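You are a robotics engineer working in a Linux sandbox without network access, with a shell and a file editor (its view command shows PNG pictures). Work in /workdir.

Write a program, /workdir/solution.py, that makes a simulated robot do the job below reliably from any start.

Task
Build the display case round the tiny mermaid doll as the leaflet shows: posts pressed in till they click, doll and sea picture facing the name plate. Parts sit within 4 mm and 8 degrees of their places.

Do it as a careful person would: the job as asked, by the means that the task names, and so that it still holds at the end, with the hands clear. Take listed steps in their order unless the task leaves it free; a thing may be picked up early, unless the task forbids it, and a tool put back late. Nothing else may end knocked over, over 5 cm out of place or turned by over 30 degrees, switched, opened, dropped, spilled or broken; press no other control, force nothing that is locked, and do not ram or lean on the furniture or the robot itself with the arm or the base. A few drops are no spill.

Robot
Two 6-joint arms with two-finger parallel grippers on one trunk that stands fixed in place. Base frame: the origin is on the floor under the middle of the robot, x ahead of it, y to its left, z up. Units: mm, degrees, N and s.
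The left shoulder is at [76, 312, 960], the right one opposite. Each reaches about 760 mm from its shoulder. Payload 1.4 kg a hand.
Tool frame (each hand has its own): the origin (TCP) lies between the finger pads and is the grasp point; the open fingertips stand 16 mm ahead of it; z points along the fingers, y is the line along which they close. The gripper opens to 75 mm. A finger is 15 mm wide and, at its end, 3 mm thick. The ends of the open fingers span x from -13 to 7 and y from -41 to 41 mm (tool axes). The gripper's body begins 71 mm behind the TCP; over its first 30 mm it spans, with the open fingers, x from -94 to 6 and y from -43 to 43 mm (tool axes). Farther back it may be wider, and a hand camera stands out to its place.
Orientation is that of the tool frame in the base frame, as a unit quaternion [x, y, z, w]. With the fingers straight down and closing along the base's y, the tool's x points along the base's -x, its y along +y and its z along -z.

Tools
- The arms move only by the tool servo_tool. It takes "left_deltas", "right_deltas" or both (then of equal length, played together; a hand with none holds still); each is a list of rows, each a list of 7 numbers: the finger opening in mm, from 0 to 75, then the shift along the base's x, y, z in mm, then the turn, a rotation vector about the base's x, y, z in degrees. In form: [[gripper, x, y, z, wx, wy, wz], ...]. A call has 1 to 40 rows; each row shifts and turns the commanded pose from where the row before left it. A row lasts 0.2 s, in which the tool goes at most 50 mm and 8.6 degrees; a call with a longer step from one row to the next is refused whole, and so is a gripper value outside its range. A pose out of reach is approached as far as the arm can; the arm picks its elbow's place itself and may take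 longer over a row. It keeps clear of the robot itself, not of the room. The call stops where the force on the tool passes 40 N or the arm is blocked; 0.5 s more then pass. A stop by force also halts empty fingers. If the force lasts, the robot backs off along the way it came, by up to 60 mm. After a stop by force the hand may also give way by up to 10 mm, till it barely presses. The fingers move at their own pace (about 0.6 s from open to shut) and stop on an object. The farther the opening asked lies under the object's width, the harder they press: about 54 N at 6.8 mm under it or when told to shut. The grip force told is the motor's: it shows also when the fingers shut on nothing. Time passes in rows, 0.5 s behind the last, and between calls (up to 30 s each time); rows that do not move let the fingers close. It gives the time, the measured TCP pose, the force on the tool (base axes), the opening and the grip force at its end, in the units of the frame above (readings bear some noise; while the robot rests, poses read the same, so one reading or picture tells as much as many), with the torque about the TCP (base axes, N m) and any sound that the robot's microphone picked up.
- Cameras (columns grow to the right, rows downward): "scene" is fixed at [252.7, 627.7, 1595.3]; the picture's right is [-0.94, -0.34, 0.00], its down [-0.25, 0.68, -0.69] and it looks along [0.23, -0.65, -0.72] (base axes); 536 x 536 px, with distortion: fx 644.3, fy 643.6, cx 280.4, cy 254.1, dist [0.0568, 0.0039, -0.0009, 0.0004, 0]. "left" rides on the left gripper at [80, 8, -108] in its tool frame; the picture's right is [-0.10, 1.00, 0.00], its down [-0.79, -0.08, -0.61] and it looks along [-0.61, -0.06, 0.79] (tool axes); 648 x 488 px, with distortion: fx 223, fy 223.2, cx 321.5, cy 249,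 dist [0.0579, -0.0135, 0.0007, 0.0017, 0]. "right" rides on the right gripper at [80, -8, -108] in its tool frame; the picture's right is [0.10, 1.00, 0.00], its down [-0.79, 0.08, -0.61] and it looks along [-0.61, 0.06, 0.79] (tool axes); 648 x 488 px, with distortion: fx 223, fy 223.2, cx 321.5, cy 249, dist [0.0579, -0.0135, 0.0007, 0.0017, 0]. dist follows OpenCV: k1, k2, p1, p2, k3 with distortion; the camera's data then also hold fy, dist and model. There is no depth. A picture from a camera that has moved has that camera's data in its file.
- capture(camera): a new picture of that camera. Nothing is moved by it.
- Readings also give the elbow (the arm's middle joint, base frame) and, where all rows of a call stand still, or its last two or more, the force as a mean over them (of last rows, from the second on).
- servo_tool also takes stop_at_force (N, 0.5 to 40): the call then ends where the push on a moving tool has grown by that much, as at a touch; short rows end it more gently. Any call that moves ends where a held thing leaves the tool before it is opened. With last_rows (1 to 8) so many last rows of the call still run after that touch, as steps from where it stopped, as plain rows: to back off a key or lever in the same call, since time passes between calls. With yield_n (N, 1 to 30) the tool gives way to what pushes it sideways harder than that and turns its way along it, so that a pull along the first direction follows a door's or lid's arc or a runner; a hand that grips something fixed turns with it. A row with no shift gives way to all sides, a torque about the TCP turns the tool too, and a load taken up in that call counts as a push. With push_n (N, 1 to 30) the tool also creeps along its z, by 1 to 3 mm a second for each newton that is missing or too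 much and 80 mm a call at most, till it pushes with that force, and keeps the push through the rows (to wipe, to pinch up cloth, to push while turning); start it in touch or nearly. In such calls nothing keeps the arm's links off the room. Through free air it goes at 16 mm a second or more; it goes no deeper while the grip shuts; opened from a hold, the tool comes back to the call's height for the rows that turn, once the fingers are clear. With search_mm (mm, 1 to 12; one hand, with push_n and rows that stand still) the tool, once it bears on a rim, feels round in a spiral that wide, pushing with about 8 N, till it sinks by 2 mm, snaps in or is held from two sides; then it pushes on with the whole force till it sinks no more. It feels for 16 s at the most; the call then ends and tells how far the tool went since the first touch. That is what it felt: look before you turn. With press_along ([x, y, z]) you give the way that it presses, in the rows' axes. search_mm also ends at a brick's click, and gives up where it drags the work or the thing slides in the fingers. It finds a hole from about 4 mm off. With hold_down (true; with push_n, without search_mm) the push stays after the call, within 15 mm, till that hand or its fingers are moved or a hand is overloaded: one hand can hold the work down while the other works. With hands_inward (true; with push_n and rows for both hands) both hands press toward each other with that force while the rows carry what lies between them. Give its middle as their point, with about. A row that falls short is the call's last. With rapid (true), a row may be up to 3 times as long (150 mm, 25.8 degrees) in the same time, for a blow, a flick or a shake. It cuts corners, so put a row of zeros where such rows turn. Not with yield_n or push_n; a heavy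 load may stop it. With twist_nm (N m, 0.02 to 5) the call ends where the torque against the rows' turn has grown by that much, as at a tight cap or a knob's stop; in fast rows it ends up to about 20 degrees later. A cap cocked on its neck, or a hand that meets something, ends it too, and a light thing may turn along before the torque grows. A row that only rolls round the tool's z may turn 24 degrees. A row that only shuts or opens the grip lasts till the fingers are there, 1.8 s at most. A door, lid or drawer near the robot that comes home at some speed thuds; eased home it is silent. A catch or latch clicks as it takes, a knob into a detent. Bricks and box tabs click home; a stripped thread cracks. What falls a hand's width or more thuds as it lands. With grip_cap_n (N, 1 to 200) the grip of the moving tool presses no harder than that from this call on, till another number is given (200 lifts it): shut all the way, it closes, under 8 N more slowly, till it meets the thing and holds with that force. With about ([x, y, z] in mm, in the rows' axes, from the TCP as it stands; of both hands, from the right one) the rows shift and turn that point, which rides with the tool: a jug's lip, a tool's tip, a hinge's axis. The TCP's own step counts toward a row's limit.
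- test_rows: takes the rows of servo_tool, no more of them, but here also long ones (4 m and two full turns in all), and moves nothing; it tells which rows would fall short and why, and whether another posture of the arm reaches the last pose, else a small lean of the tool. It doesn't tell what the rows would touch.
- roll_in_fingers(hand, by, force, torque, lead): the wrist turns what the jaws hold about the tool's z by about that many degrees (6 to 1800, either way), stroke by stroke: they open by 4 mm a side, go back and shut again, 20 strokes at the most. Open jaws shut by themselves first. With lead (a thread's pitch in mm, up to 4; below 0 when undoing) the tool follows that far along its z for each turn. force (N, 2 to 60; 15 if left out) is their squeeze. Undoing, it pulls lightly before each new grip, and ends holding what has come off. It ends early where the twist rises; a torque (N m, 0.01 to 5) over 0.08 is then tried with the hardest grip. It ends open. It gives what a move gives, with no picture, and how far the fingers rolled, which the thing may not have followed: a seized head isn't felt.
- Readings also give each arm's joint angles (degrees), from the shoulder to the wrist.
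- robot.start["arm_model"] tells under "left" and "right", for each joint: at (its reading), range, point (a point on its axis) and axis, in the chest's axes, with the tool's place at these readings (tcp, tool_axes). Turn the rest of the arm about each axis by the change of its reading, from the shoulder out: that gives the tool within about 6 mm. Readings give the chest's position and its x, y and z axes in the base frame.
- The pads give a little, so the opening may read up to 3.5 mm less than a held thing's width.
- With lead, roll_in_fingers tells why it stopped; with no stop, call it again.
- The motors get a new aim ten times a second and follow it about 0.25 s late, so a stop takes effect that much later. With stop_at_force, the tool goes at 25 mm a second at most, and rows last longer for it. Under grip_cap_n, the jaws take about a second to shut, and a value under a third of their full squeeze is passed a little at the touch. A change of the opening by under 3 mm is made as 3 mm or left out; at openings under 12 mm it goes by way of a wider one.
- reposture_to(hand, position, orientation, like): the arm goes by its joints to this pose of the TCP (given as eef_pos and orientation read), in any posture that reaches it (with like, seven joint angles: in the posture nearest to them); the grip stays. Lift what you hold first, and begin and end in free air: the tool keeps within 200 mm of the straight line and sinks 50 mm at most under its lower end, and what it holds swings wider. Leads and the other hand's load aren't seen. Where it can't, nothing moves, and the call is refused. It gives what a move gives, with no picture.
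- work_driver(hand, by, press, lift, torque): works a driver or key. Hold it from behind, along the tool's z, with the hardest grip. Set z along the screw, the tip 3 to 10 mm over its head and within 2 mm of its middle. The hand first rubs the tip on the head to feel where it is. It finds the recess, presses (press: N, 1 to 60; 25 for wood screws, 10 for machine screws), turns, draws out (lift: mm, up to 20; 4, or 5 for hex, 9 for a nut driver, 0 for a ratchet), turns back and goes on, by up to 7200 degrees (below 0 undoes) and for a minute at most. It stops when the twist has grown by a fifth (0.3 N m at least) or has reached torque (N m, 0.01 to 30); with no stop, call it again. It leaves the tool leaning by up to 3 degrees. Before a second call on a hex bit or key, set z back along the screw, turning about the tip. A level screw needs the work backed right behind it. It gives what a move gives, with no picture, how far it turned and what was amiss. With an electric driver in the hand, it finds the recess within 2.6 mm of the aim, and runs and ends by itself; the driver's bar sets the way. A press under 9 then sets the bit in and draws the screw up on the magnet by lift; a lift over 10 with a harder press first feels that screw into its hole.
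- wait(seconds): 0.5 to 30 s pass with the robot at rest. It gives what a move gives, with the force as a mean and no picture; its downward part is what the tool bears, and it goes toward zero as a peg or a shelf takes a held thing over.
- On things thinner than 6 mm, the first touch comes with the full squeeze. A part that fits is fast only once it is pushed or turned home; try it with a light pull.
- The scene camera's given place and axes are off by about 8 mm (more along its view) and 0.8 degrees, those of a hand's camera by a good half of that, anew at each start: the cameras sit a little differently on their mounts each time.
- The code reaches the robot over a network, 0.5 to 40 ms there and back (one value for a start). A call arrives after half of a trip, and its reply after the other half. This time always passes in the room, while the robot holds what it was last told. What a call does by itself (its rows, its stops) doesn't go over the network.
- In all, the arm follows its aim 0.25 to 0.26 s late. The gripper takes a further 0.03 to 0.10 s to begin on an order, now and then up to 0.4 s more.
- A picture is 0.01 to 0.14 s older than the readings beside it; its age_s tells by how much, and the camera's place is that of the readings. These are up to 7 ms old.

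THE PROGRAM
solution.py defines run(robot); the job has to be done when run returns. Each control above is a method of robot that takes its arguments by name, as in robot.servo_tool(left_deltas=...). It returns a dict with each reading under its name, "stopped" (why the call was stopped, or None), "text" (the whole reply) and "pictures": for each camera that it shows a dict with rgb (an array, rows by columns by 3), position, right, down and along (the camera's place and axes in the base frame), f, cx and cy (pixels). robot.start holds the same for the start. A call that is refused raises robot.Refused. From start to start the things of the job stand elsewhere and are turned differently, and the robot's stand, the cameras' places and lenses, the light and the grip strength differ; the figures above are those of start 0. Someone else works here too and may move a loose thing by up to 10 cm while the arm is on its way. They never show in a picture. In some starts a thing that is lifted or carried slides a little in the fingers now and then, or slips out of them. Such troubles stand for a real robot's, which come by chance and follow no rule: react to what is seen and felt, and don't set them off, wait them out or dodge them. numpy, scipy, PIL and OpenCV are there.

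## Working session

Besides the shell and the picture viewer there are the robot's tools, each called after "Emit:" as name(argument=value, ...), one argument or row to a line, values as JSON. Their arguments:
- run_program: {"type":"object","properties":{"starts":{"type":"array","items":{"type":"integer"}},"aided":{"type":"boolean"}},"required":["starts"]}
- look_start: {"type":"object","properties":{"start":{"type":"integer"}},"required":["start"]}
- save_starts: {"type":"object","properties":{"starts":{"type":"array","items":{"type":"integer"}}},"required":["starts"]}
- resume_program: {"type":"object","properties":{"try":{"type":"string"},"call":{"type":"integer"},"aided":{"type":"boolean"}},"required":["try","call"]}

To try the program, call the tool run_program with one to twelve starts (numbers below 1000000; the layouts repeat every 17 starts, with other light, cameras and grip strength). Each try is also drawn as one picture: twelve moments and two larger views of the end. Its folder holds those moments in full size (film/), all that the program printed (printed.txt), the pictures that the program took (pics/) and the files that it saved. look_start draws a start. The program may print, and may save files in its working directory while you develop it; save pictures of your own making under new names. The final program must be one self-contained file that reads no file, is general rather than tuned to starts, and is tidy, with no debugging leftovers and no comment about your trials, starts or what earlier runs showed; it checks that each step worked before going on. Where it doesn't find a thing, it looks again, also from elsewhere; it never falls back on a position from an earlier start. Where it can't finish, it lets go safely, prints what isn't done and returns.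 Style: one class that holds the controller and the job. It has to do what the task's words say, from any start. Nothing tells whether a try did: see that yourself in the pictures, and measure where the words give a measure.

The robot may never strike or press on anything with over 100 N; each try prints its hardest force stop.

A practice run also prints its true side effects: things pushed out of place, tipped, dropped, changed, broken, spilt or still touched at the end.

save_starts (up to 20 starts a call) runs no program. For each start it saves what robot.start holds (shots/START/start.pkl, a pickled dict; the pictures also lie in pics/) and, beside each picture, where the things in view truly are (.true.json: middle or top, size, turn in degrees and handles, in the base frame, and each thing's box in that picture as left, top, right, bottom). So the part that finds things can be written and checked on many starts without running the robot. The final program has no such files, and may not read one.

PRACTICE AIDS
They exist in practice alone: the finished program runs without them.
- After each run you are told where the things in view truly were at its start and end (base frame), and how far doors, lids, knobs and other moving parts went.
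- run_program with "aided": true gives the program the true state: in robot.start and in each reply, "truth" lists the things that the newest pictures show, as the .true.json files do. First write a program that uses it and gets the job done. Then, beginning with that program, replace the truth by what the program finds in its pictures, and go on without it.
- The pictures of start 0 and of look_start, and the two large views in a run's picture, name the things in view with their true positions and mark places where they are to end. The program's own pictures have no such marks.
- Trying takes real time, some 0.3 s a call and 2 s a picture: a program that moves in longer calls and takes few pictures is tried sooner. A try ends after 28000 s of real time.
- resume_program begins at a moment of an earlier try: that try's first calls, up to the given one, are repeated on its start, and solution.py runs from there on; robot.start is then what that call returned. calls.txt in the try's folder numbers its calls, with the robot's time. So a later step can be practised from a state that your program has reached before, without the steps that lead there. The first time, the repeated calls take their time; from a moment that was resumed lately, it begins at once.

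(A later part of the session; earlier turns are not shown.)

```bash
cd /workdir; cat src/a_head.py
```

```text
"""Builds the display case round the mermaid doll, in the leaflet's order.

The hand cameras track the edges of the known parts. One Kalman filter holds where the parts are
(on the table, in their holders or in a hand) and how each arm and camera differs from its readings.
Lengths are in mm, angles in degrees and poses are 4 x 4 matrices.
"""
from itertools import product
from types import SimpleNamespace as Record

import cv2
import numpy as np
from scipy.spatial.distance import cdist
from scipy.spatial.transform import Rotation

UP = np.array([0.0, 0.0, 1.0])
TABLE = 730.0

# The arm's six moving joints: limits, half the width of their friction band, and the band's middle.
JOINT_LOW = np.array([-148.0, -88, 14, -88, 2, -118])
JOINT_HIGH = np.array([173.0, 118, 175, 88, 178, 118])
FRICTION = np.array([0.3, 1.3, 0.85, 0.85, 0.72, 0.55])
DROOP = np.array([0.0, 0.1, 0.1, 0.1, 0.0, 0.0])
STIFFNESS = np.array([1.4, 1.4, 1.4, 0.175, 0.175, 0.175])  # N m for a degree
LEVER = np.array([8.0, 6.0, 5.0, 4.0, 4.0, 2.5])  # about how far the hand goes for a degree
UPPER_ARM, FOREARM, WRIST, HAND = 264.0, np.array([-60.0, 0, 245]), 73.95, np.array([44.0, 0, 166.35])

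# Layout of an arm's errors in the filter, with their usual sizes.
OFFSET, MOUNT, SAG, RISE, PLAY = slice(0, 6), slice(6, 12), slice(12, 15), 15, slice(16, 22)
PLAY_SPREAD = np.array([0.15, 0.06, 0.08, 0.08, 0.1, 0.06])
ARM_SPREAD = np.r_[[1.2] * 6, 4, 4, 5, [0.4] * 3, 0.04, 0.15, 0.3, 4, PLAY_SPREAD]
USUAL_SAG = np.array([0.04, 0.3, 0.85])

# A finger's outline as its hand's camera sees it (tool axes; y is counted from the pad).
FINGER = np.array([[6.9, 21.2, -45.4], [6.6, 7.5, -12.0], [6.4, 2.7, 15.65],
                   [5.2, 0.4, 16.4], [-6.3, -0.3, 13.7], [-47.2, 2.1, -31.9]])

# The kit. A thing's origin is in the middle of its underside and its front looks along its -y.
PLINTH_TOP, HOLE_PITCH, RECESS_DEPTH = 22.0, 50.0, 4.0
POST_LENGTH, TENON = 126.0, 11.0
PANE_WIDTH, PANE_HEIGHT = 91.0, 113.0
CASE_TOP = PLINTH_TOP + POST_LENGTH - TENON

# The doll above its foot, as ellipsoids: colour, middle, radii and rotation vector.
DOLL = [
    ("skin", 0, -1, 83, 9.5, 10, 12, 0, 0, 0),
    ("hair", 0, 2, 86, 11.5, 11.5, 11, 0, 0, 0),
    ("hair", 0, 8, 69, 11, 5, 14, 0, 0, 0),
    ("pink", 0, 0, 58, 8.5, 7.5, 16, 0, 0, 0),
    ("skin", 11.5, -1, 60.5, 2.9, 2.9, 9.5, -10, -25, 0),
    ("skin", 9, -6, 53, 9.5, 2.7, 2.7, 0, -15, 38),
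    ("teal", 0, 0, 42, 10.5, 10, 13, 0, 0, 0),
    ("teal", 0, -1, 31, 9, 10, 14, 0, 0, 0),
    ("purple", 7.5, 0, 18, 8, 4, 4, 0, 20, 0),
]


# ---------------------------------------------------------------- geometry

def frame(turn=np.eye(3), place=(0, 0, 0)):
    pose = np.eye(4)
    pose[:3, :3], pose[:3, 3] = turn, place
    return pose


def shift(x=0.0, y=0.0, z=0.0):
    return frame(place=(x, y, z))


def spin(x=0.0, y=0.0, z=0.0):
    return frame(cv2.Rodrigues(np.radians([x, y, z]))[0])


def hinge(axis, angles):
    """Turns about one axis, for an array of angles."""
    poses = np.zeros(np.shape(angles) + (4, 4))
    i, j = (axis + 1) % 3, (axis + 2) % 3
    poses[..., axis, axis] = poses[..., 3, 3] = 1
    poses[..., i, i] = poses[..., j, j] = np.cos(np.radians(angles))
    poses[..., j, i] = np.sin(np.radians(angles))
    poses[..., i, j] = -poses[..., j, i]
    return poses


def twist(step):
    """The pose that is shifted by step[:3] and turned by the rotation vector step[3:]."""
    return frame(cv2.Rodrigues(np.radians(step[3:6]))[0], step[:3])


def untwist(pose):
    return np.r_[pose[:3, 3], Rotation.from_matrix(pose[:3, :3]).as_rotvec(degrees=True)]


def inv(pose):
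    return frame(pose[:3, :3].T, -pose[:3, :3].T @ pose[:3, 3])


def carry(pose, points):
    return np.asarray(points, float) @ pose[:3, :3].T + pose[:3, 3]


def carry_by_each(poses, points):
    return points @ poses[:, :3, :3].transpose(0, 2, 1) + poses[:, None, :3, 3]


def gap(start, end):
    """Shift and turn from one pose to another, in the axes that both are given in."""
    return untwist(frame(end[:3, :3] @ start[:3, :3].T, end[:3, 3] - start[:3, 3]))


def stepped(pose, step):
    """The pose after a shift and a turn about its own origin, in the axes that it is given in."""
    return frame(twist(step)[:3, :3] @ pose[:3, :3], pose[:3, 3] + step[:3])


def heading(pose):
    return np.degrees(np.arctan2(pose[1, 0], pose[0, 0]))


def wrap(angle, period=360):
    return (angle + period / 2) % period - period / 2


def norm(vectors):
    return np.linalg.norm(vectors, axis=-1)


def grid(*axes):
    return np.stack(np.meshgrid(*axes, indexing="ij"), -1).reshape(-1, len(axes))


def span(reach, step):
    return np.arange(-int(reach / step), int(reach / step) + 1) * float(step)


def hand_pose(place, azimuth, lean):
    """Fingers leaning from straight down toward the azimuth, closing level, the camera trailing."""
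    return shift(*place) @ spin(z=azimuth) @ spin(y=180 - lean)


# ---------------------------------------------------------------- kinematics (side: left -1, right 1)

def chain(side, joints):
    """The tool's pose and the places of shoulder, elbow and the two wrist joints (for one posture or many)."""
    angles = np.transpose(joints)
    pose = shift(60, -300 * side, 960) @ hinge(2, side * angles[0]) @ shift(20)
    places = [pose[..., :3, 3]]
    for angle, link in zip(angles[1:4], ((0, 0, UPPER_ARM), FOREARM, (0, 0, WRIST))):
        pose = pose @ hinge(1, angle) @ shift(*link)
        places.append(pose[..., :3, 3])
    return pose @ hinge(0, side * (angles[4] - 90)) @ hinge(2, side * angles[5]) @ shift(*HAND), np.array(places)


def solve(side, pose):
    """Joint angles for a tool pose; beyond reach the elbow's angle goes on falling below its limit."""
    wrist = carry(pose, -HAND) - [60, -300 * side, 960]
    azimuth = np.degrees(np.arctan2(wrist[1], wrist[0]))
    local = spin(z=-azimuth) @ pose
    pitch = np.arctan2(local[0, 2], local[2, 2])
    pitch += 2 * np.pi * (pitch < -np.pi / 2)
    yaw = np.degrees(np.arcsin(np.clip(-local[1, 2], -1, 1)))
    roll = heading(spin(x=-yaw) @ spin(y=-np.degrees(pitch)) @ local)
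    out, rise = np.hypot(*wrist[:2]) - 20 - WRIST * np.sin(pitch), wrist[2] - WRIST * np.cos(pitch)
    forearm = norm(FOREARM)
    cosine = (out ** 2 + rise ** 2 - UPPER_ARM ** 2 - forearm ** 2) / (2 * UPPER_ARM * forearm)
    bend = np.arccos(max(cosine, -1)) if cosine <= 1 else -np.sqrt(2 * (cosine - 1))
    shoulder = np.arctan2(out, rise) - np.arctan2(forearm * np.sin(bend), UPPER_ARM + forearm * np.cos(bend))
    elbow = bend + np.arctan2(-FOREARM[0], FOREARM[2])
    return np.array([side * azimuth, *np.degrees([shoulder, elbow, pitch - shoulder - elbow]),
                     side * yaw + 90, side * roll])


def joint_room(joints):
    """Degrees to the nearest joint limit; the stretched elbow counts as nearer than it is."""
    return np.minimum((joints - JOINT_LOW) * [1, 1, 0.5, 1, 1, 1], JOINT_HIGH - joints).min(-1)


def between(start, end, pace):
    """Postures on a straight line in joint space, about so many mm apart, the start left out."""
    count = int(norm((end - start) * LEVER) / pace) + 1
    return np.linspace(start, end, count + 1)[1:]


def bending(side, joints):
    """How the links' weight loads the joints (N m), in one column for each kind of joint."""
    pose, (shoulder, elbow, pitch, wrist) = chain(side, joints)
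    level = spin(z=side * joints[0])[:3, 1]
    masses = [(0.9, (shoulder + elbow) / 2), (1.0, (elbow + pitch) / 2), (0.4, (pitch + wrist) / 2),
              (1.0, wrist + pose[:3, :3] @ [10, 0, 60])]
    axes = [level, level, level, side * np.cross(level, wrist - pitch) / WRIST]
    loads = np.zeros((6, 3))
    for j, (place, axis, kind) in enumerate(zip((shoulder, elbow, pitch, wrist), axes, (0, 0, 1, 2))):
        moment = sum(mass * (middle - place) for mass, middle in masses[j:])
        loads[j + 1, kind] = -9.81e-3 * np.cross(moment, UP) @ axis
    return loads


def jacobian(side, joints, spot=np.eye(4)):
    """Shift and turn of a frame on the tool for a degree of each joint."""
    pose = chain(side, joints)[0] @ spot
    return np.array([gap(pose, moved @ spot) for moved in chain(side, joints + 0.01 * np.eye(6))[0]]).T / 0.01


# ---------------------------------------------------------------- shapes

def edge(start, end, face_a, face_b, spacing=4.0, dark=(0, 0, 0)):
    """Points on an edge. Each row: place, direction, the normals of its two faces, the way to its darker side."""
    start, end = np.asarray(start, float), np.asarray(end, float)
    length = norm(end - start)
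    along = (end - start) / length
    inset = min(1.5, length / 4)
    places = start + np.linspace(inset, length - inset, max(2, int(length / spacing)))[:, None] * along
    return np.c_[places, np.tile(np.r_[along, face_a, face_b, dark], (len(places), 1))]


def sides(half_x, half_y):
    """For each side of a rectangle: its normal, its direction and its two ends."""
    half = np.array([half_x, half_y, 0])
    for out, along in (((1, 0, 0), (0, 1, 0)), ((0, 1, 0), (-1, 0, 0)), ((-1, 0, 0), (0, -1, 0)), ((0, -1, 0), (1, 0, 0))):
        out, along = np.array(out, float), np.array(along, float)
        yield out, along, (out - along) * half, (out + along) * half


def box_edges(half_x, half_y, low, high, top=True, bottom=True, spacing=4.0):
    edges = []
    for out, along, a, b in sides(half_x, half_y):
        edges.append(edge(b + low * UP, b + high * UP, out, along, spacing))
        if top:
            edges.append(edge(a + high * UP, b + high * UP, out, UP, spacing))
        if bottom:
            edges.append(edge(a + low * UP, b + low * UP, out, out, spacing))
    return edges


def ring(radius, height, upright=False):
    """A round edge that shows from above or, if it is the foot of an upright wall, from outside."""
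    angle = np.arange(28) * 2 * np.pi / 28
    out = np.c_[np.cos(angle), np.sin(angle), 0 * angle]
    face = out if upright else 0 * out + UP
    return np.c_[radius * out + height * UP, np.cross(UP, out), face, face, 0 * out]


def box_balls(low, high):
    """Balls (place and radius) that about fill a box."""
    radius = (high - low).min() / 2
    counts = np.ceil((high - low - 2 * radius) / max(1.5 * radius, 9)).astype(int) + 1
    places = grid(*[np.linspace(a + radius, b - radius, count) for a, b, count in zip(low, high, counts)])
    return np.c_[places, np.full(len(places), radius)]


def shape(edges, *boxes, clear=False, lumps=None):
    """Edges to track, and boxes (half x, half y, low, high) that take up room and, unless clear, hide things."""
    boxes = [(np.array([-x, -y, low], float), np.array([x, y, high], float)) for x, y, low, high in boxes]
    return Record(edges=np.vstack(edges), clear=clear, lumps=lumps, boxes=boxes,
                  balls=np.vstack([box_balls(*box) for box in boxes] or [[]]))


def hand_balls(opening):
    """Balls in the tool frame that about fill fingers, body, wrist and camera."""
    balls = [(x, y, -92, 22) for x in (-72, -44, -16) for y in (-24, 0, 24)]
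    balls += [(x, y, -77, 6) for x in (-88, 0) for y in range(-36, 37, 12)]
    balls += [(-44, 0, z, 46) for z in (-120, -166)] + [(x, 0, -112, 11) for x in (15, 30, 45, 60)] + [(80, 0, -114, 22)]
    for z in (14.5, 9, 2, -6, -15, -26, -39, -55):
        radius = np.interp(z, (-70, -45, -12, 16), (14, 10.6, 3.8, 1.5))
        back = np.interp(z, (-70, -32, 16), (-88, -48, -8))
        for x in np.linspace(7 - radius, back + radius, int((7 - back) / max(2 * radius, 5)) + 1):
            balls += [(x, way * (opening / 2 + radius), z, radius) for way in (-1, 1)]
    return np.array(balls)


def box_distance(points, low, high):
    outside = np.maximum(low - points, points - high)
    return norm(np.maximum(outside, 0)) + np.minimum(outside.max(-1), 0)


def plinth_shape():
    edges = box_edges(67.9, 67.9, 0, PLINTH_TOP) + [ring(17.75, PLINTH_TOP)]
    for _, _, _, corner in sides(HOLE_PITCH, HOLE_PITCH):
        middle = corner + PLINTH_TOP * UP
        edges += [edge(middle + a, middle + b, UP, UP, 2.5, -out) for out, _, a, b in sides(5.3, 5.3)]
    return shape(edges, (68, 68, 0, PLINTH_TOP))


def post_shape():
    edges = box_edges(9, 9, TENON, POST_LENGTH - 4, top=False, bottom=False, spacing=5)
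    for out, along, a, b in sides(9, 9):
        for way in (along, -along):
            lip = 9 * out + 1.95 * way
            edges.append(edge(lip + TENON * UP, lip + (POST_LENGTH - 6) * UP, out, out, 6, -way))
            edges.append(edge(lip + TENON * UP, 9 * (out + way) + TENON * UP, out, out, 2))
    for out, along, a, b in sides(4.8, 4.8):
        edges += [edge(b + UP, b + TENON * UP, out, along, 2.5), edge(a + 0.2 * UP, b + 0.2 * UP, out, out, 2)]
    return shape(edges, (9, 9, TENON, POST_LENGTH), (4.8, 4.8, 0.2, TENON))


def pane_shape(clear):
    return shape(box_edges(PANE_WIDTH / 2 - 0.1, 1.5, 0, PANE_HEIGHT - 0.1), (PANE_WIDTH / 2, 1.5, 0, PANE_HEIGHT), clear=clear)


def doll_shape():
    """A round foot and ellipsoids (lumps), of which those off the middle come in pairs."""
    rows = [(colour, np.multiply(row, (1, 1, 1, 1, 1, 1, 1, 1, 1) if way > 0 else (-1, 1, 1, 1, 1, 1, 1, -1, -1)))
            for colour, *row in DOLL for way in ((1, -1) if row[0] else (1,))]
    lumps = Record(colours=np.array([colour for colour, _ in rows]), middles=np.array([row[:3] for _, row in rows]),
                   axes=np.array([spin(*row[6:])[:3, :3] * row[3:6] for _, row in rows]))
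    return shape([ring(17, 12.6), ring(17, 1.2, upright=True)], (15.5, 15.5, 0, 14), (15, 12, 14, 72), (11, 12, 72, 97), lumps=lumps)


def lump_depths(lumps, eye, points):
    """Where the ray to each point enters each lump, as a share of the way to the point (infinite if it misses)."""
    back = np.linalg.inv(lumps.axes)
    start, rays = np.einsum("kij,kj->ki", back, eye - lumps.middles), np.einsum("kij,nj->nki", back, points - eye)
    a, b, c = (rays ** 2).sum(2), (rays * start).sum(2), (start ** 2).sum(1) - 1
    return np.where(b * b > a * c * (1 + 1e-6), (-b - np.sqrt(np.abs(b * b - a * c))) / a, np.inf)


def outline(lumps, eye, edges):
    """The edges that the lumps don't hide from the eye, and the lumps' own outlines against other colours."""
    rows = [edges[lump_depths(lumps, eye, edges[:, :3]).min(1) > 1]]
    for colour, middle, axes in zip(lumps.colours, lumps.middles, lumps.axes):
        toward = np.linalg.solve(axes, eye - middle)
        angle = np.linspace(0, 2 * np.pi, int(np.sort(norm(axes.T))[1:].sum()) + 4, endpoint=False)[:, None]
        _, first, second = np.linalg.svd(toward[None])[2]
        round_ = np.cos(angle) * first + np.sin(angle) * second
        places = middle + (toward / (toward @ toward) + np.sqrt(1 - 1 / (toward @ toward)) * round_) @ axes.T
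        along = np.cross(toward, round_) @ axes.T
        depths = lump_depths(lumps, eye, places)
        seen = (depths.min(1) > 1) & np.isinf(depths[:, lumps.colours == colour]).all(1)
        rows.append(np.c_[places, along / norm(along)[:, None], np.zeros((len(places), 9))][seen])
    return np.vstack(rows)


def finger_shape(opening):
    edges = []
    for way in (-1, 1):
        line = (FINGER + [0, opening / 2, 0]) * [1, way, 1]
        edges += [edge(a, b, (0.6, 0, -0.8), (0.6, 0, -0.8), 3) for a, b in zip(line, line[1:])]
    return shape(edges)


SHAPES = {
    "plinth": plinth_shape(),
    "block": shape(box_edges(35.8, 44.9, 0, 17.5), (36, 45, 0, 18)),
    "rack": shape(box_edges(53.1, 84.1, 0, 19.8), (53, 84, 0, 20)),
    "lid": shape(box_edges(65.85, 65.85, 0.5, 13.9), (66, 66, 0, 14), (11, 11, 14, 39)),
    "doll": doll_shape(),
    "post": post_shape(),
    "pane": pane_shape(True),
    "backdrop": pane_shape(False),
}


def handling(top, depths, azimuths, best_lean, offsets=(0,), **facts):
    """Grips on a part (pose, depth under its top, how much it is liked) and further facts about handling it."""
    return Record(grips=[(hand_pose((x, 0, top - depth), azimuth, lean), depth,
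                          -abs(lean - best_lean) / 8 - abs(x) / 6 - abs(depth - depths[0]) / 12)
                         for depth, azimuth, lean, x in grid(depths, azimuths, np.arange(-50, 66, 5), offsets)], **facts)


# opening: of the fingers beside it; widths: read while it is held; entry: the height over its place at which
# it first touches; turns: those that leave it looking the same.
HANDLING = {
    "post": handling(POST_LENGTH, (18,), (0, 90, 180, 270), 25, opening=34, widths=(14, 21), entry=TENON,
                     turns=(0, 90, 180, 270)),
    "pane": handling(PANE_HEIGHT, (15, 8, 30, 45), (0, 180), 30, (-12, 0, 12), opening=20, widths=(0.7, 5),
                     entry=CASE_TOP - PLINTH_TOP, turns=(0, 180)),
    "doll": handling(97, (12,), np.arange(0, 360, 15), 20, opening=44, widths=(9, 32), entry=RECESS_DEPTH, turns=(0,)),
    "lid": handling(39, (8,), np.arange(0, 360, 15), 25, opening=44, widths=(6, 28), entry=6, turns=(0, 90, 180, 270)),
}
HANDLING["backdrop"] = Record(**{**vars(HANDLING["pane"]), "turns": (0,)})

# The leaflet's steps: the kind of part, and its place on the plinth.
STEPS = [
    ("left back post", "post", shift(-HOLE_PITCH, HOLE_PITCH, PLINTH_TOP - TENON)),
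    ("right back post", "post", shift(HOLE_PITCH, HOLE_PITCH, PLINTH_TOP - TENON)),
    ("sea backdrop", "backdrop", shift(0, HOLE_PITCH, PLINTH_TOP)),
    ("doll", "doll", shift(0, 0, PLINTH_TOP - RECESS_DEPTH)),
    ("left front post", "post", shift(-HOLE_PITCH, -HOLE_PITCH, PLINTH_TOP - TENON)),
    ("right front post", "post", shift(HOLE_PITCH, -HOLE_PITCH, PLINTH_TOP - TENON)),
    ("left pane", "pane", shift(-HOLE_PITCH, 0, PLINTH_TOP) @ spin(z=90)),
    ("right pane", "pane", shift(HOLE_PITCH, 0, PLINTH_TOP) @ spin(z=90)),
    ("front pane", "pane", shift(0, -HOLE_PITCH, PLINTH_TOP)),
    ("lid", "lid", shift(0, 0, CASE_TOP)),
]


# ---------------------------------------------------------------- pictures

def picture(data):
    """A camera's picture with its lens, its reported pose and a copy in which dark and light edges weigh alike."""
    u, _, v = np.linalg.svd(np.array([data["right"], data["down"], data["along"]]).T)
    rgb = np.asarray(data["rgb"])
    return Record(rgb=rgb, told=frame(u @ v, data["position"]), size=np.array(rgb.shape[1::-1]),
                  focal=np.array([data["f"], data.get("fy", data["f"])]), middle=np.array([data["cx"], data["cy"]]),
                  dist=np.array(data.get("dist", np.zeros(5)), float), masked=np.zeros(rgb.shape[:2], np.uint8),
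                  soft=cv2.GaussianBlur(16 * np.sqrt(rgb.astype(np.float32) + 4), (0, 0), 0.5))


def project(pic, points):
    """Pixels of points that are given in the camera's axes."""
    depth = np.maximum(points[..., 2], 1e-3)
    x, y = np.clip(points[..., 0] / depth, -1.9, 1.9), np.clip(points[..., 1] / depth, -1.5, 1.5)
    k1, k2, p1, p2, k3 = pic.dist
    r = x * x + y * y
    gain = 1 + r * (k1 + r * (k2 + r * k3))
    return np.stack([x * gain + 2 * p1 * x * y + p2 * (r + 2 * x * x),
                     y * gain + p1 * (r + 2 * y * y) + 2 * p2 * x * y], -1) * pic.focal + pic.middle


def in_view(pic, points):
    """Which points (camera axes) fall in the picture and not on the robot's own hand."""
    pixels = project(pic, points)
    inside = (points[..., 2] > 20) & (pixels > 3).all(-1) & (pixels < pic.size - 4).all(-1)
    cell = np.clip(pixels.round().astype(int), 0, pic.size - 1)
    return inside & (pic.masked[cell[..., 1], cell[..., 0]] == 0)


def sample(image, pixels):
    """The image's values between its pixels."""
    flat = pixels.reshape(-1, 2).astype(np.float32)
    grid = np.resize(flat, (len(flat) // 1000 + 1, 1000, 2))
    values = cv2.remap(image, grid[..., 0], grid[..., 1], cv2.INTER_CUBIC, borderMode=cv2.BORDER_REPLICATE)
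    return values.reshape(-1, *image.shape[2:])[:len(flat)].reshape(pixels.shape[:-1] + image.shape[2:])


def behind(eye, points, boxes, pad):
    """Which points lie behind one of the boxes as seen from the eye (all in the boxes' axes)."""
    rays = points - eye
    rays[np.abs(rays) < 1e-9] = 1e-9
    hidden = np.zeros(len(points), bool)
    for low, high in boxes:
        a, b = (low - pad - eye) / rays, (high + pad - eye) / rays
        enter, leave = np.minimum(a, b).max(1), np.maximum(a, b).min(1)
        hidden |= (enter < leave) & (enter < 1) & (leave > 0)
    return hidden


def edge_pixels(pic, pose, edges):
    """Pixel, normal and direction of edge points, and +1 or -1 where the normal is known to point to the dark."""
    pixels = project(pic, carry(pose, edges[:, :3]))
    along = project(pic, carry(pose, edges[:, :3] + edges[:, 3:6])) - pixels
    along /= norm(along)[:, None] + 1e-9
    across = along[:, ::-1] * [1, -1]
    dark = ((project(pic, carry(pose, edges[:, :3] + edges[:, 12:15])) - pixels) * across).sum(1)
    return pixels, across, along, np.sign(dark.round(3))


def find_edges(pic, pixels, across, along, dark, reach):
    """How far along each normal the likeliest edge lies, and how much it is to be trusted (0 to 1)."""
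    steps = np.arange(-reach - 1, reach + 1.01, 0.5)
    line = pixels[:, None] + steps[:, None] * across[:, None]
    profile = sum(sample(pic.soft, line + k * along[:, None]) for k in (-1, 0, 1)) / 3
    slope = profile[:, 2:] - profile[:, :-2]
    strength = norm(slope)
    inner, steps = strength[:, 1:-1], steps[2:-2]
    peak = (inner >= strength[:, :-2]) & (inner > strength[:, 2:]) & (slope.sum(2)[:, 1:-1] * dark[:, None] <= 0)
    score = peak * np.sqrt(inner) * np.exp(-0.5 * (steps / (0.8 * reach)) ** 2)
    row, best = np.arange(len(pixels)), score.argmax(1)
    a, b, c = (strength[row, best + k] for k in range(3))
    found = score[row, best] > 0
    return found * (steps[best] + 0.25 * (a - c) / np.minimum(a - 2 * b + c, -1e-6)), found * np.clip((b - 3) / 8, 0, 1)


def edge_score(pic, poses, edges):
    """For each of several poses (thing in camera axes), the mean contrast across the edges."""
    poses = np.asarray(poses)
    points = carry_by_each(poses, edges[:, :3])
    pixels = project(pic, points)
    along = project(pic, carry_by_each(poses, edges[:, :3] + edges[:, 3:6])) - pixels
    across = along[..., ::-1] * [1, -1] / (norm(along)[..., None] + 1e-9)
    contrast = norm(sample(pic.soft, pixels + 1.2 * across) - sample(pic.soft, pixels - 1.2 * across))
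    return (np.minimum(contrast, 25) * in_view(pic, points)).mean(1)
```

```bash
cd /workdir; cat src/b_track.py src/c_move.py
```

```text
class CaseBuilder:
    """The controller and the job."""

    def __init__(self, robot):
        self.robot = robot
        self.reading = robot.start
        self.cov = np.zeros((0, 0))
        self.things = {}
        self.walls = []
        self.clicked = False
        self.random = np.random.default_rng(1)
        self.arms = [self.new_arm("left", -1), self.new_arm("right", 1)]

    # ------------------------------------------------------------ what is known

    def new_slot(self, spread):
        """Makes room in the filter for quantities with the given uncertainties."""
        slot = np.arange(len(spread)) + len(self.cov)
        self.cov = np.pad(self.cov, (0, len(spread)))
        self.cov[slot, slot] = np.square(spread)
        return slot

    def new_arm(self, name, side):
        arm = Record(name=name, side=side, slot=self.new_slot(ARM_SPREAD), errors=np.zeros(len(ARM_SPREAD)),
                     opening=75.0, held=None, is_arm=True)
        arm.errors[SAG] = USUAL_SAG
        self.read_arm(arm)
        arm.aim = arm.told
        arm.mount = inv(arm.told) @ picture(self.reading["pictures"][name]).told
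        return arm

    def read_arm(self, arm):
        arm.joints = np.delete(self.reading[arm.name + "_joint angles"], 2)
        arm.loads = bending(arm.side, arm.joints)
        arm.told = frame(Rotation.from_quat(self.reading[arm.name + "_orientation"]).as_matrix(),
                         self.reading[arm.name + "_eef_pos"])
        arm.width = self.reading[arm.name + "_opening"]
        arm.force = np.array(self.reading[arm.name + "_force"])

    def other(self, arm):
        return self.arms[arm is self.arms[0]]

    def put(self, name, kind, parent, pose, spread, about=np.eye(4)):
        """Notes that a thing is at a pose in its parent (None: the room), forgetting where it was before."""
        if name not in self.things:
            self.things[name] = Record(name=name, kind=kind, shape=SHAPES[kind], slot=self.new_slot(np.zeros(6)),
                                       is_arm=False, built=False)
        thing = self.things[name]
        thing.parent, thing.pose = parent, pose
        self.cov[thing.slot] = self.cov[:, thing.slot] = 0
        self.loosen(thing, spread, about)
        return thing

    def loosen(self, thing, spread, about=np.eye(4)):
        """Allows for the thing's having moved by so much along and round the axes of a frame given in its own."""
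        ways = np.array([untwist(about @ twist(0.01 * unit) @ inv(about)) for unit in np.eye(6)]).T / 0.01
        self.cov[np.ix_(thing.slot, thing.slot)] += ways @ np.diag(np.square(spread) + 1e-6) @ ways.T

    def posture(self, arm, errors=None):
        """The arm's true joint angles."""
        errors = arm.errors if errors is None else errors
        return arm.joints + errors[OFFSET] + arm.loads @ errors[SAG] + errors[PLAY]

    def where(self, item, change=None):
        """The true pose of a thing or of an arm's tool, optionally after a change of the filter's state."""
        if item is None:
            return np.eye(4)
        if item.is_arm:
            errors = item.errors if change is None else item.errors + change[item.slot]
            return shift(z=errors[RISE]) @ chain(item.side, self.posture(item, errors))[0]
        pose = self.where(item.parent, change) @ item.pose
        return pose if change is None else pose @ twist(change[item.slot])

    def lens(self, arm, change=None):
        """The camera's true pose in the tool frame."""
        return arm.mount @ twist((arm.errors if change is None else arm.errors + change[arm.slot])[MOUNT])

    def camera(self, arm, change=None):
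        return self.where(arm, change) @ self.lens(arm, change)

    def slots(self, item):
        if item is None:
            return []
        return list(item.slot) + ([] if item.is_arm else self.slots(item.parent))

    def sensitivity(self, pose_of, slots):
        """How a pose, in its own axes, changes with the filter's state."""
        back, result = inv(pose_of(None)), np.zeros((6, len(self.cov)))
        for slot in set(slots):
            change = np.zeros(len(self.cov))
            change[slot] = 0.01
            result[:, slot] = untwist(back @ pose_of(change)) / 0.01
        return result

    def accept(self, change, cov):
        self.cov = (cov + cov.T) / 2
        for arm in self.arms:
            arm.errors = arm.errors + change[arm.slot]
        for thing in self.things.values():
            thing.pose = thing.pose @ twist(change[thing.slot])

    # ------------------------------------------------------------ tracking

    def snap(self, arm):
        """A picture from a hand's camera, with that hand masked."""
        pic = picture(self.robot.capture(camera=arm.name)["pictures"][arm.name])
        pic.arm = arm
        arm.view = Record(**{**vars(pic), "rgb": None, "soft": None})
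        self.mask_hand(pic)
        return pic

    def mask_hand(self, pic):
        back = inv(self.lens(pic.arm))
        body = [(x, y, z) for x in (-94, 12) for y in (-62, 0, 62) for z in (-66, -110)]
        finger = np.r_[FINGER, [[7, 30, -70], [-90, 30, -70], [-90, 0, -70], [7, 0, -70]]]
        pic.masked[:] = 0
        for points in [body] + [(finger + [0, pic.arm.width / 2, 0]) * [1, way, 1] for way in (-1, 1)]:
            pixels = project(pic, carry(back, points))
            cv2.fillConvexPoly(pic.masked, cv2.convexHull(pixels.round().astype(np.int32)), 1)
        pic.masked[int(project(pic, carry(back, (12, 0, -90)))[1]):] = 1
        pic.masked[:] = cv2.dilate(pic.masked, np.ones((7, 7), np.uint8))

    def hand_boxes(self, arm):
        """Boxes in the tool frame that enclose fingers, body, wrist and camera."""
        boxes = [((-96, -48, -105), (10, 48, -68)), ((-90, -40, -290), (0, 40, -100)), ((0, -22, -135), (98, 22, -92))]
        for back, thick, low, high in ((-15, 6, 2, 17), (-33, 10, -16, 2), (-58, 19, -40, -16), (-88, 30, -70, -40)):
            near, far = arm.width / 2, arm.width / 2 + thick
            boxes += [((back, near, low), (8, far, high)), ((back, -far, low), (8, -near, high))]
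        return [(np.array(low, float), np.array(high, float)) for low, high in boxes]

    def unhidden(self, pic, camera, points, poses, own=None):
        """Which points of the room the camera has in plain view."""
        seen = in_view(pic, carry(inv(camera), points))
        screens = [(poses[t.name], t.shape.boxes, -0.4 if t is own else 0.2 if own and (t is own.parent or t.parent is own) else 1.0)
                   for t in self.things.values() if not (t.shape.clear or (t is own and t.shape.lumps))]
        screens.append((poses["other hand"], self.hand_boxes(self.other(pic.arm)), 2.0))
        for pose, boxes, pad in screens:
            back = inv(pose)
            seen[seen] = ~behind(carry(back, camera[:3, 3]), carry(back, points[seen]), boxes, pad)
        return seen

    def poses(self, pic, change=None):
        poses = {thing.name: self.where(thing, change) for thing in self.things.values()}
        poses["other hand"] = self.where(self.other(pic.arm), change)
        return poses

    def seen_edges(self, pic, camera, thing, poses):
        edges, eye = thing.shape.edges, carry(inv(poses[thing.name]), camera[:3, 3])
        sight = eye - edges[:, :3]
        facing = np.maximum((sight * edges[:, 6:9]).sum(1), (sight * edges[:, 9:12]).sum(1)) > 0.03 * norm(sight)
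        edges = edges[facing & (norm(sight) < 650)]
        if thing.shape.lumps:
            edges = outline(thing.shape.lumps, eye, edges)
        return edges[self.unhidden(pic, camera, carry(poses[thing.name], edges[:, :3]), poses, thing)]

    def fit(self, targets, reaches):
        """Fits the state to edges. Each target has pic, pose_of(change) in camera axes, slots and edges_of(change).

        Gives the change of state and the new covariance, and notes in each target how many edge points
        should show (count) and what share of them were found in their place (share).
        """
        size = len(self.cov)
        change, cov = np.zeros(size), self.cov
        for target in targets:
            target.ways = self.sensitivity(target.pose_of, target.slots)
        for reach in reaches:
            for target in targets:
                pose, edges = target.pose_of(change), target.edges_of(change)
                pixels, across, along, dark = edge_pixels(target.pic, pose, edges)
                target.miss, target.trust = find_edges(target.pic, pixels, across, along, dark, reach)
                moved = [project(target.pic, carry(pose @ twist(0.01 * unit), edges[:, :3])) for unit in np.eye(6)]
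                target.slope = np.stack([((m - pixels) * across).sum(1) / 0.01 for m in moved], 1)
                target.miss = target.miss + target.slope @ (target.ways @ change)
            for scale in np.array([1, 0.6, 0.4, 0.4]) * reach:
                info, pull = np.zeros((size, size)), np.zeros(size)
                for target in targets:
                    left = target.miss - target.slope @ (target.ways @ change)
                    weighted = target.slope.T * (target.trust / (1 + (left / scale) ** 2) ** 2)
                    info += target.ways.T @ (weighted @ target.slope) @ target.ways
                    pull += target.ways.T @ (weighted @ target.miss)
                cov = np.linalg.solve(np.eye(size) + self.cov @ info, self.cov)
                change = cov @ pull
        for target in targets:
            left = target.miss - target.slope @ (target.ways @ change)
            target.count = len(left)
            target.share = ((np.abs(left) < 0.8) * np.minimum(2 * target.trust, 1)).sum() / max(len(left), 1)
        return change, cov

    def target(self, pic, thing):
        return Record(pic=pic, thing=thing, slots=self.slots(thing) + self.slots(pic.arm),
                      pose_of=lambda change: inv(self.camera(pic.arm, change)) @ self.where(thing, change),
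                      edges_of=lambda change: self.seen_edges(pic, self.camera(pic.arm, change), thing, self.poses(pic, change)))

    def calibrate_camera(self, pic):
        """Finds where the camera sits from the outline of its own fingers."""
        arm, edges = pic.arm, finger_shape(pic.arm.width).edges
        pic.masked[:] = 0
        steps = grid(span(13, 1), span(13, 1), span(16, 2))
        best = steps[edge_score(pic, [shift(*-step) @ inv(arm.mount) for step in steps], edges[::2]).argmax()]
        if not arm.errors[MOUNT].any():
            arm.errors[MOUNT][:3] = best
        target = Record(pic=pic, slots=list(arm.slot[MOUNT]), edges_of=lambda change: edges,
                        pose_of=lambda change: inv(self.lens(arm, change)))
        result = self.fit([target], (3, 2, 1.5))
        if target.share > 0.6:
            self.accept(*result)
        self.mask_hand(pic)
        return target.share > 0.6

    def track(self, pics, reaches=(5, 3, 2, 1.5)):
        """Updates the state from pictures; gives for each thing in view how well it matched (0 to 1)."""
        targets = [self.target(pic, thing) for pic in pics for thing in self.things.values()]
        targets = [target for target in targets if len(target.edges_of(None)) >= 12]
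        result = self.fit(targets, reaches)
        good = [target for target in targets if target.share > 0.4]
        match = {}
        for name in {target.thing.name for target in targets}:
            own = [target for target in targets if target.thing.name == name]
            match[name] = sum(t.share * t.count for t in own) / max(sum(t.count for t in own), 1)
        self.accept(*(result if len(good) == len(targets) else self.fit(good, reaches)))
        return match


    # ------------------------------------------------------------ moving

    def command(self, arm, rows, **options):
        """Plays rows on one arm and takes in the readings. Gives why it stopped early, or None."""
        before = [a.joints for a in self.arms]
        for first in range(0, len(rows), 40):
            self.reading = self.robot.servo_tool(**{arm.name + "_deltas": rows[first:first + 40]}, **options)
            self.clicked |= any(word in self.reading["text"].partition("heard")[2] for word in ("snap", "click"))
            if self.reading["stopped"]:
                break
        for a, joints in zip(self.arms, before):
            self.read_arm(a)
            kept = np.exp(-np.abs(a.joints - joints) / 0.3 - 0.1 * (a is arm))
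            slot = a.slot[PLAY]
            a.errors[PLAY] *= kept
            self.cov[slot] *= kept[:, None]
            self.cov[:, slot] *= kept
            self.cov[slot, slot] += (1 - kept ** 2) * PLAY_SPREAD ** 2
        return self.reading["stopped"]

    def play(self, arm, aims, rest=1, **options):
        """Leads the motors' aim through joint readings, a row for each, and then rests for some rows."""
        rows = []
        for aim in [chain(arm.side, np.clip(joints, JOINT_LOW + 1, JOINT_HIGH - 1))[0] for joints in aims]:
            step = gap(arm.aim, aim)
            count = int(max(norm(step[:3]) / 48, norm(step[3:]) / 8.4)) + 1
            rows += [[float(arm.opening), *map(float, step / count)]] * count
            arm.aim = aim
        stopped = self.command(arm, rows + [[float(arm.opening)] + [0.0] * 6] * rest, **options)
        if stopped:
            arm.aim = arm.told
        return stopped

    def reach(self, arm, pose):
        """The true joint angles that put the tool at a pose."""
        return solve(arm.side, shift(z=-arm.errors[RISE]) @ pose)

    def readings_at(self, arm, posture):
        return posture - arm.errors[OFFSET] - bending(arm.side, posture) @ arm.errors[SAG]

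    def lead(self, arm):
        """How far the motors aim ahead of the joints."""
        return solve(arm.side, arm.aim) - arm.joints + DROOP

    def follow(self, arm, postures, rest=2, **options):
        """Goes through postures, aiming ahead of each by the friction of the joints that move."""
        lead, aims, last = np.clip(self.lead(arm), -FRICTION, FRICTION), [], arm.joints
        for posture in postures:
            joints = self.readings_at(arm, posture)
            share = np.clip(np.abs(joints - last) / 0.3, 0, 1)
            lead = lead + share * (0.9 * FRICTION * np.sign(joints - last) - lead)
            aims.append(joints + lead - DROOP)
            last = joints
        return self.play(arm, aims, rest, **options)

    def line(self, arm, start, end, pace):
        """Postures along a straight line of poses, so many mm apart at most, the start left out."""
        step = gap(start, end)
        count = int(max(norm(step[:3]), 4 * norm(step[3:])) / pace) + 1
        return np.array([self.reach(arm, stepped(start, step * k / count)) for k in range(1, count + 1)])

    def glide(self, arm, pose, pace=15.0, **options):
        return self.follow(arm, self.line(arm, self.where(arm), pose, pace), **options)

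    def settle(self, arm, pose, point=(0, 0, 0), within=(1, 1, 1), tries=8):
        """Nudges the joints through their friction till a point of the tool frame is where the pose has it."""
        within = np.r_[within, 0.8, 0.8, 0.8]
        spot = shift(*point)
        for _ in range(tries):
            miss = gap(self.where(arm) @ spot, pose @ spot) / within
            if np.abs(miss).max() < 1:
                return True
            ways = jacobian(arm.side, arm.joints, spot) / within[:, None]
            step = np.linalg.solve(ways.T @ ways + 0.6 * np.eye(6), ways.T @ miss)
            lead, way = self.lead(arm), np.sign(step) * (np.abs(step) > 0.06)
            lead = np.where(way == 0, lead, way * np.maximum(way * lead, 0.65 * FRICTION))
            self.play(arm, [arm.joints + 0.85 * step + lead - DROOP])
        return np.abs(gap(self.where(arm) @ spot, pose @ spot) / within).max() < 1

    def press(self, arm, pose, force):
        """Pushes straight down at a pose. Each motor aims ahead by its share of the load, so the soft wrist keeps its line."""
        posture = self.reach(arm, pose)
        ways = jacobian(arm.side, posture)
        sinking = np.clip(np.linalg.solve(ways, np.r_[-UP, 0, 0, 0]) / 0.05, -1, 1)
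        lead = -force * np.degrees(ways[2]) / 1000 / STIFFNESS + 0.6 * FRICTION * sinking * (force > 0)
        return self.play(arm, np.linspace(solve(arm.side, arm.aim), self.readings_at(arm, posture) + lead - DROOP, 3)[1:])

    def set_fingers(self, arm, opening, **options):
        arm.opening = opening
        self.play(arm, [], **options)
```

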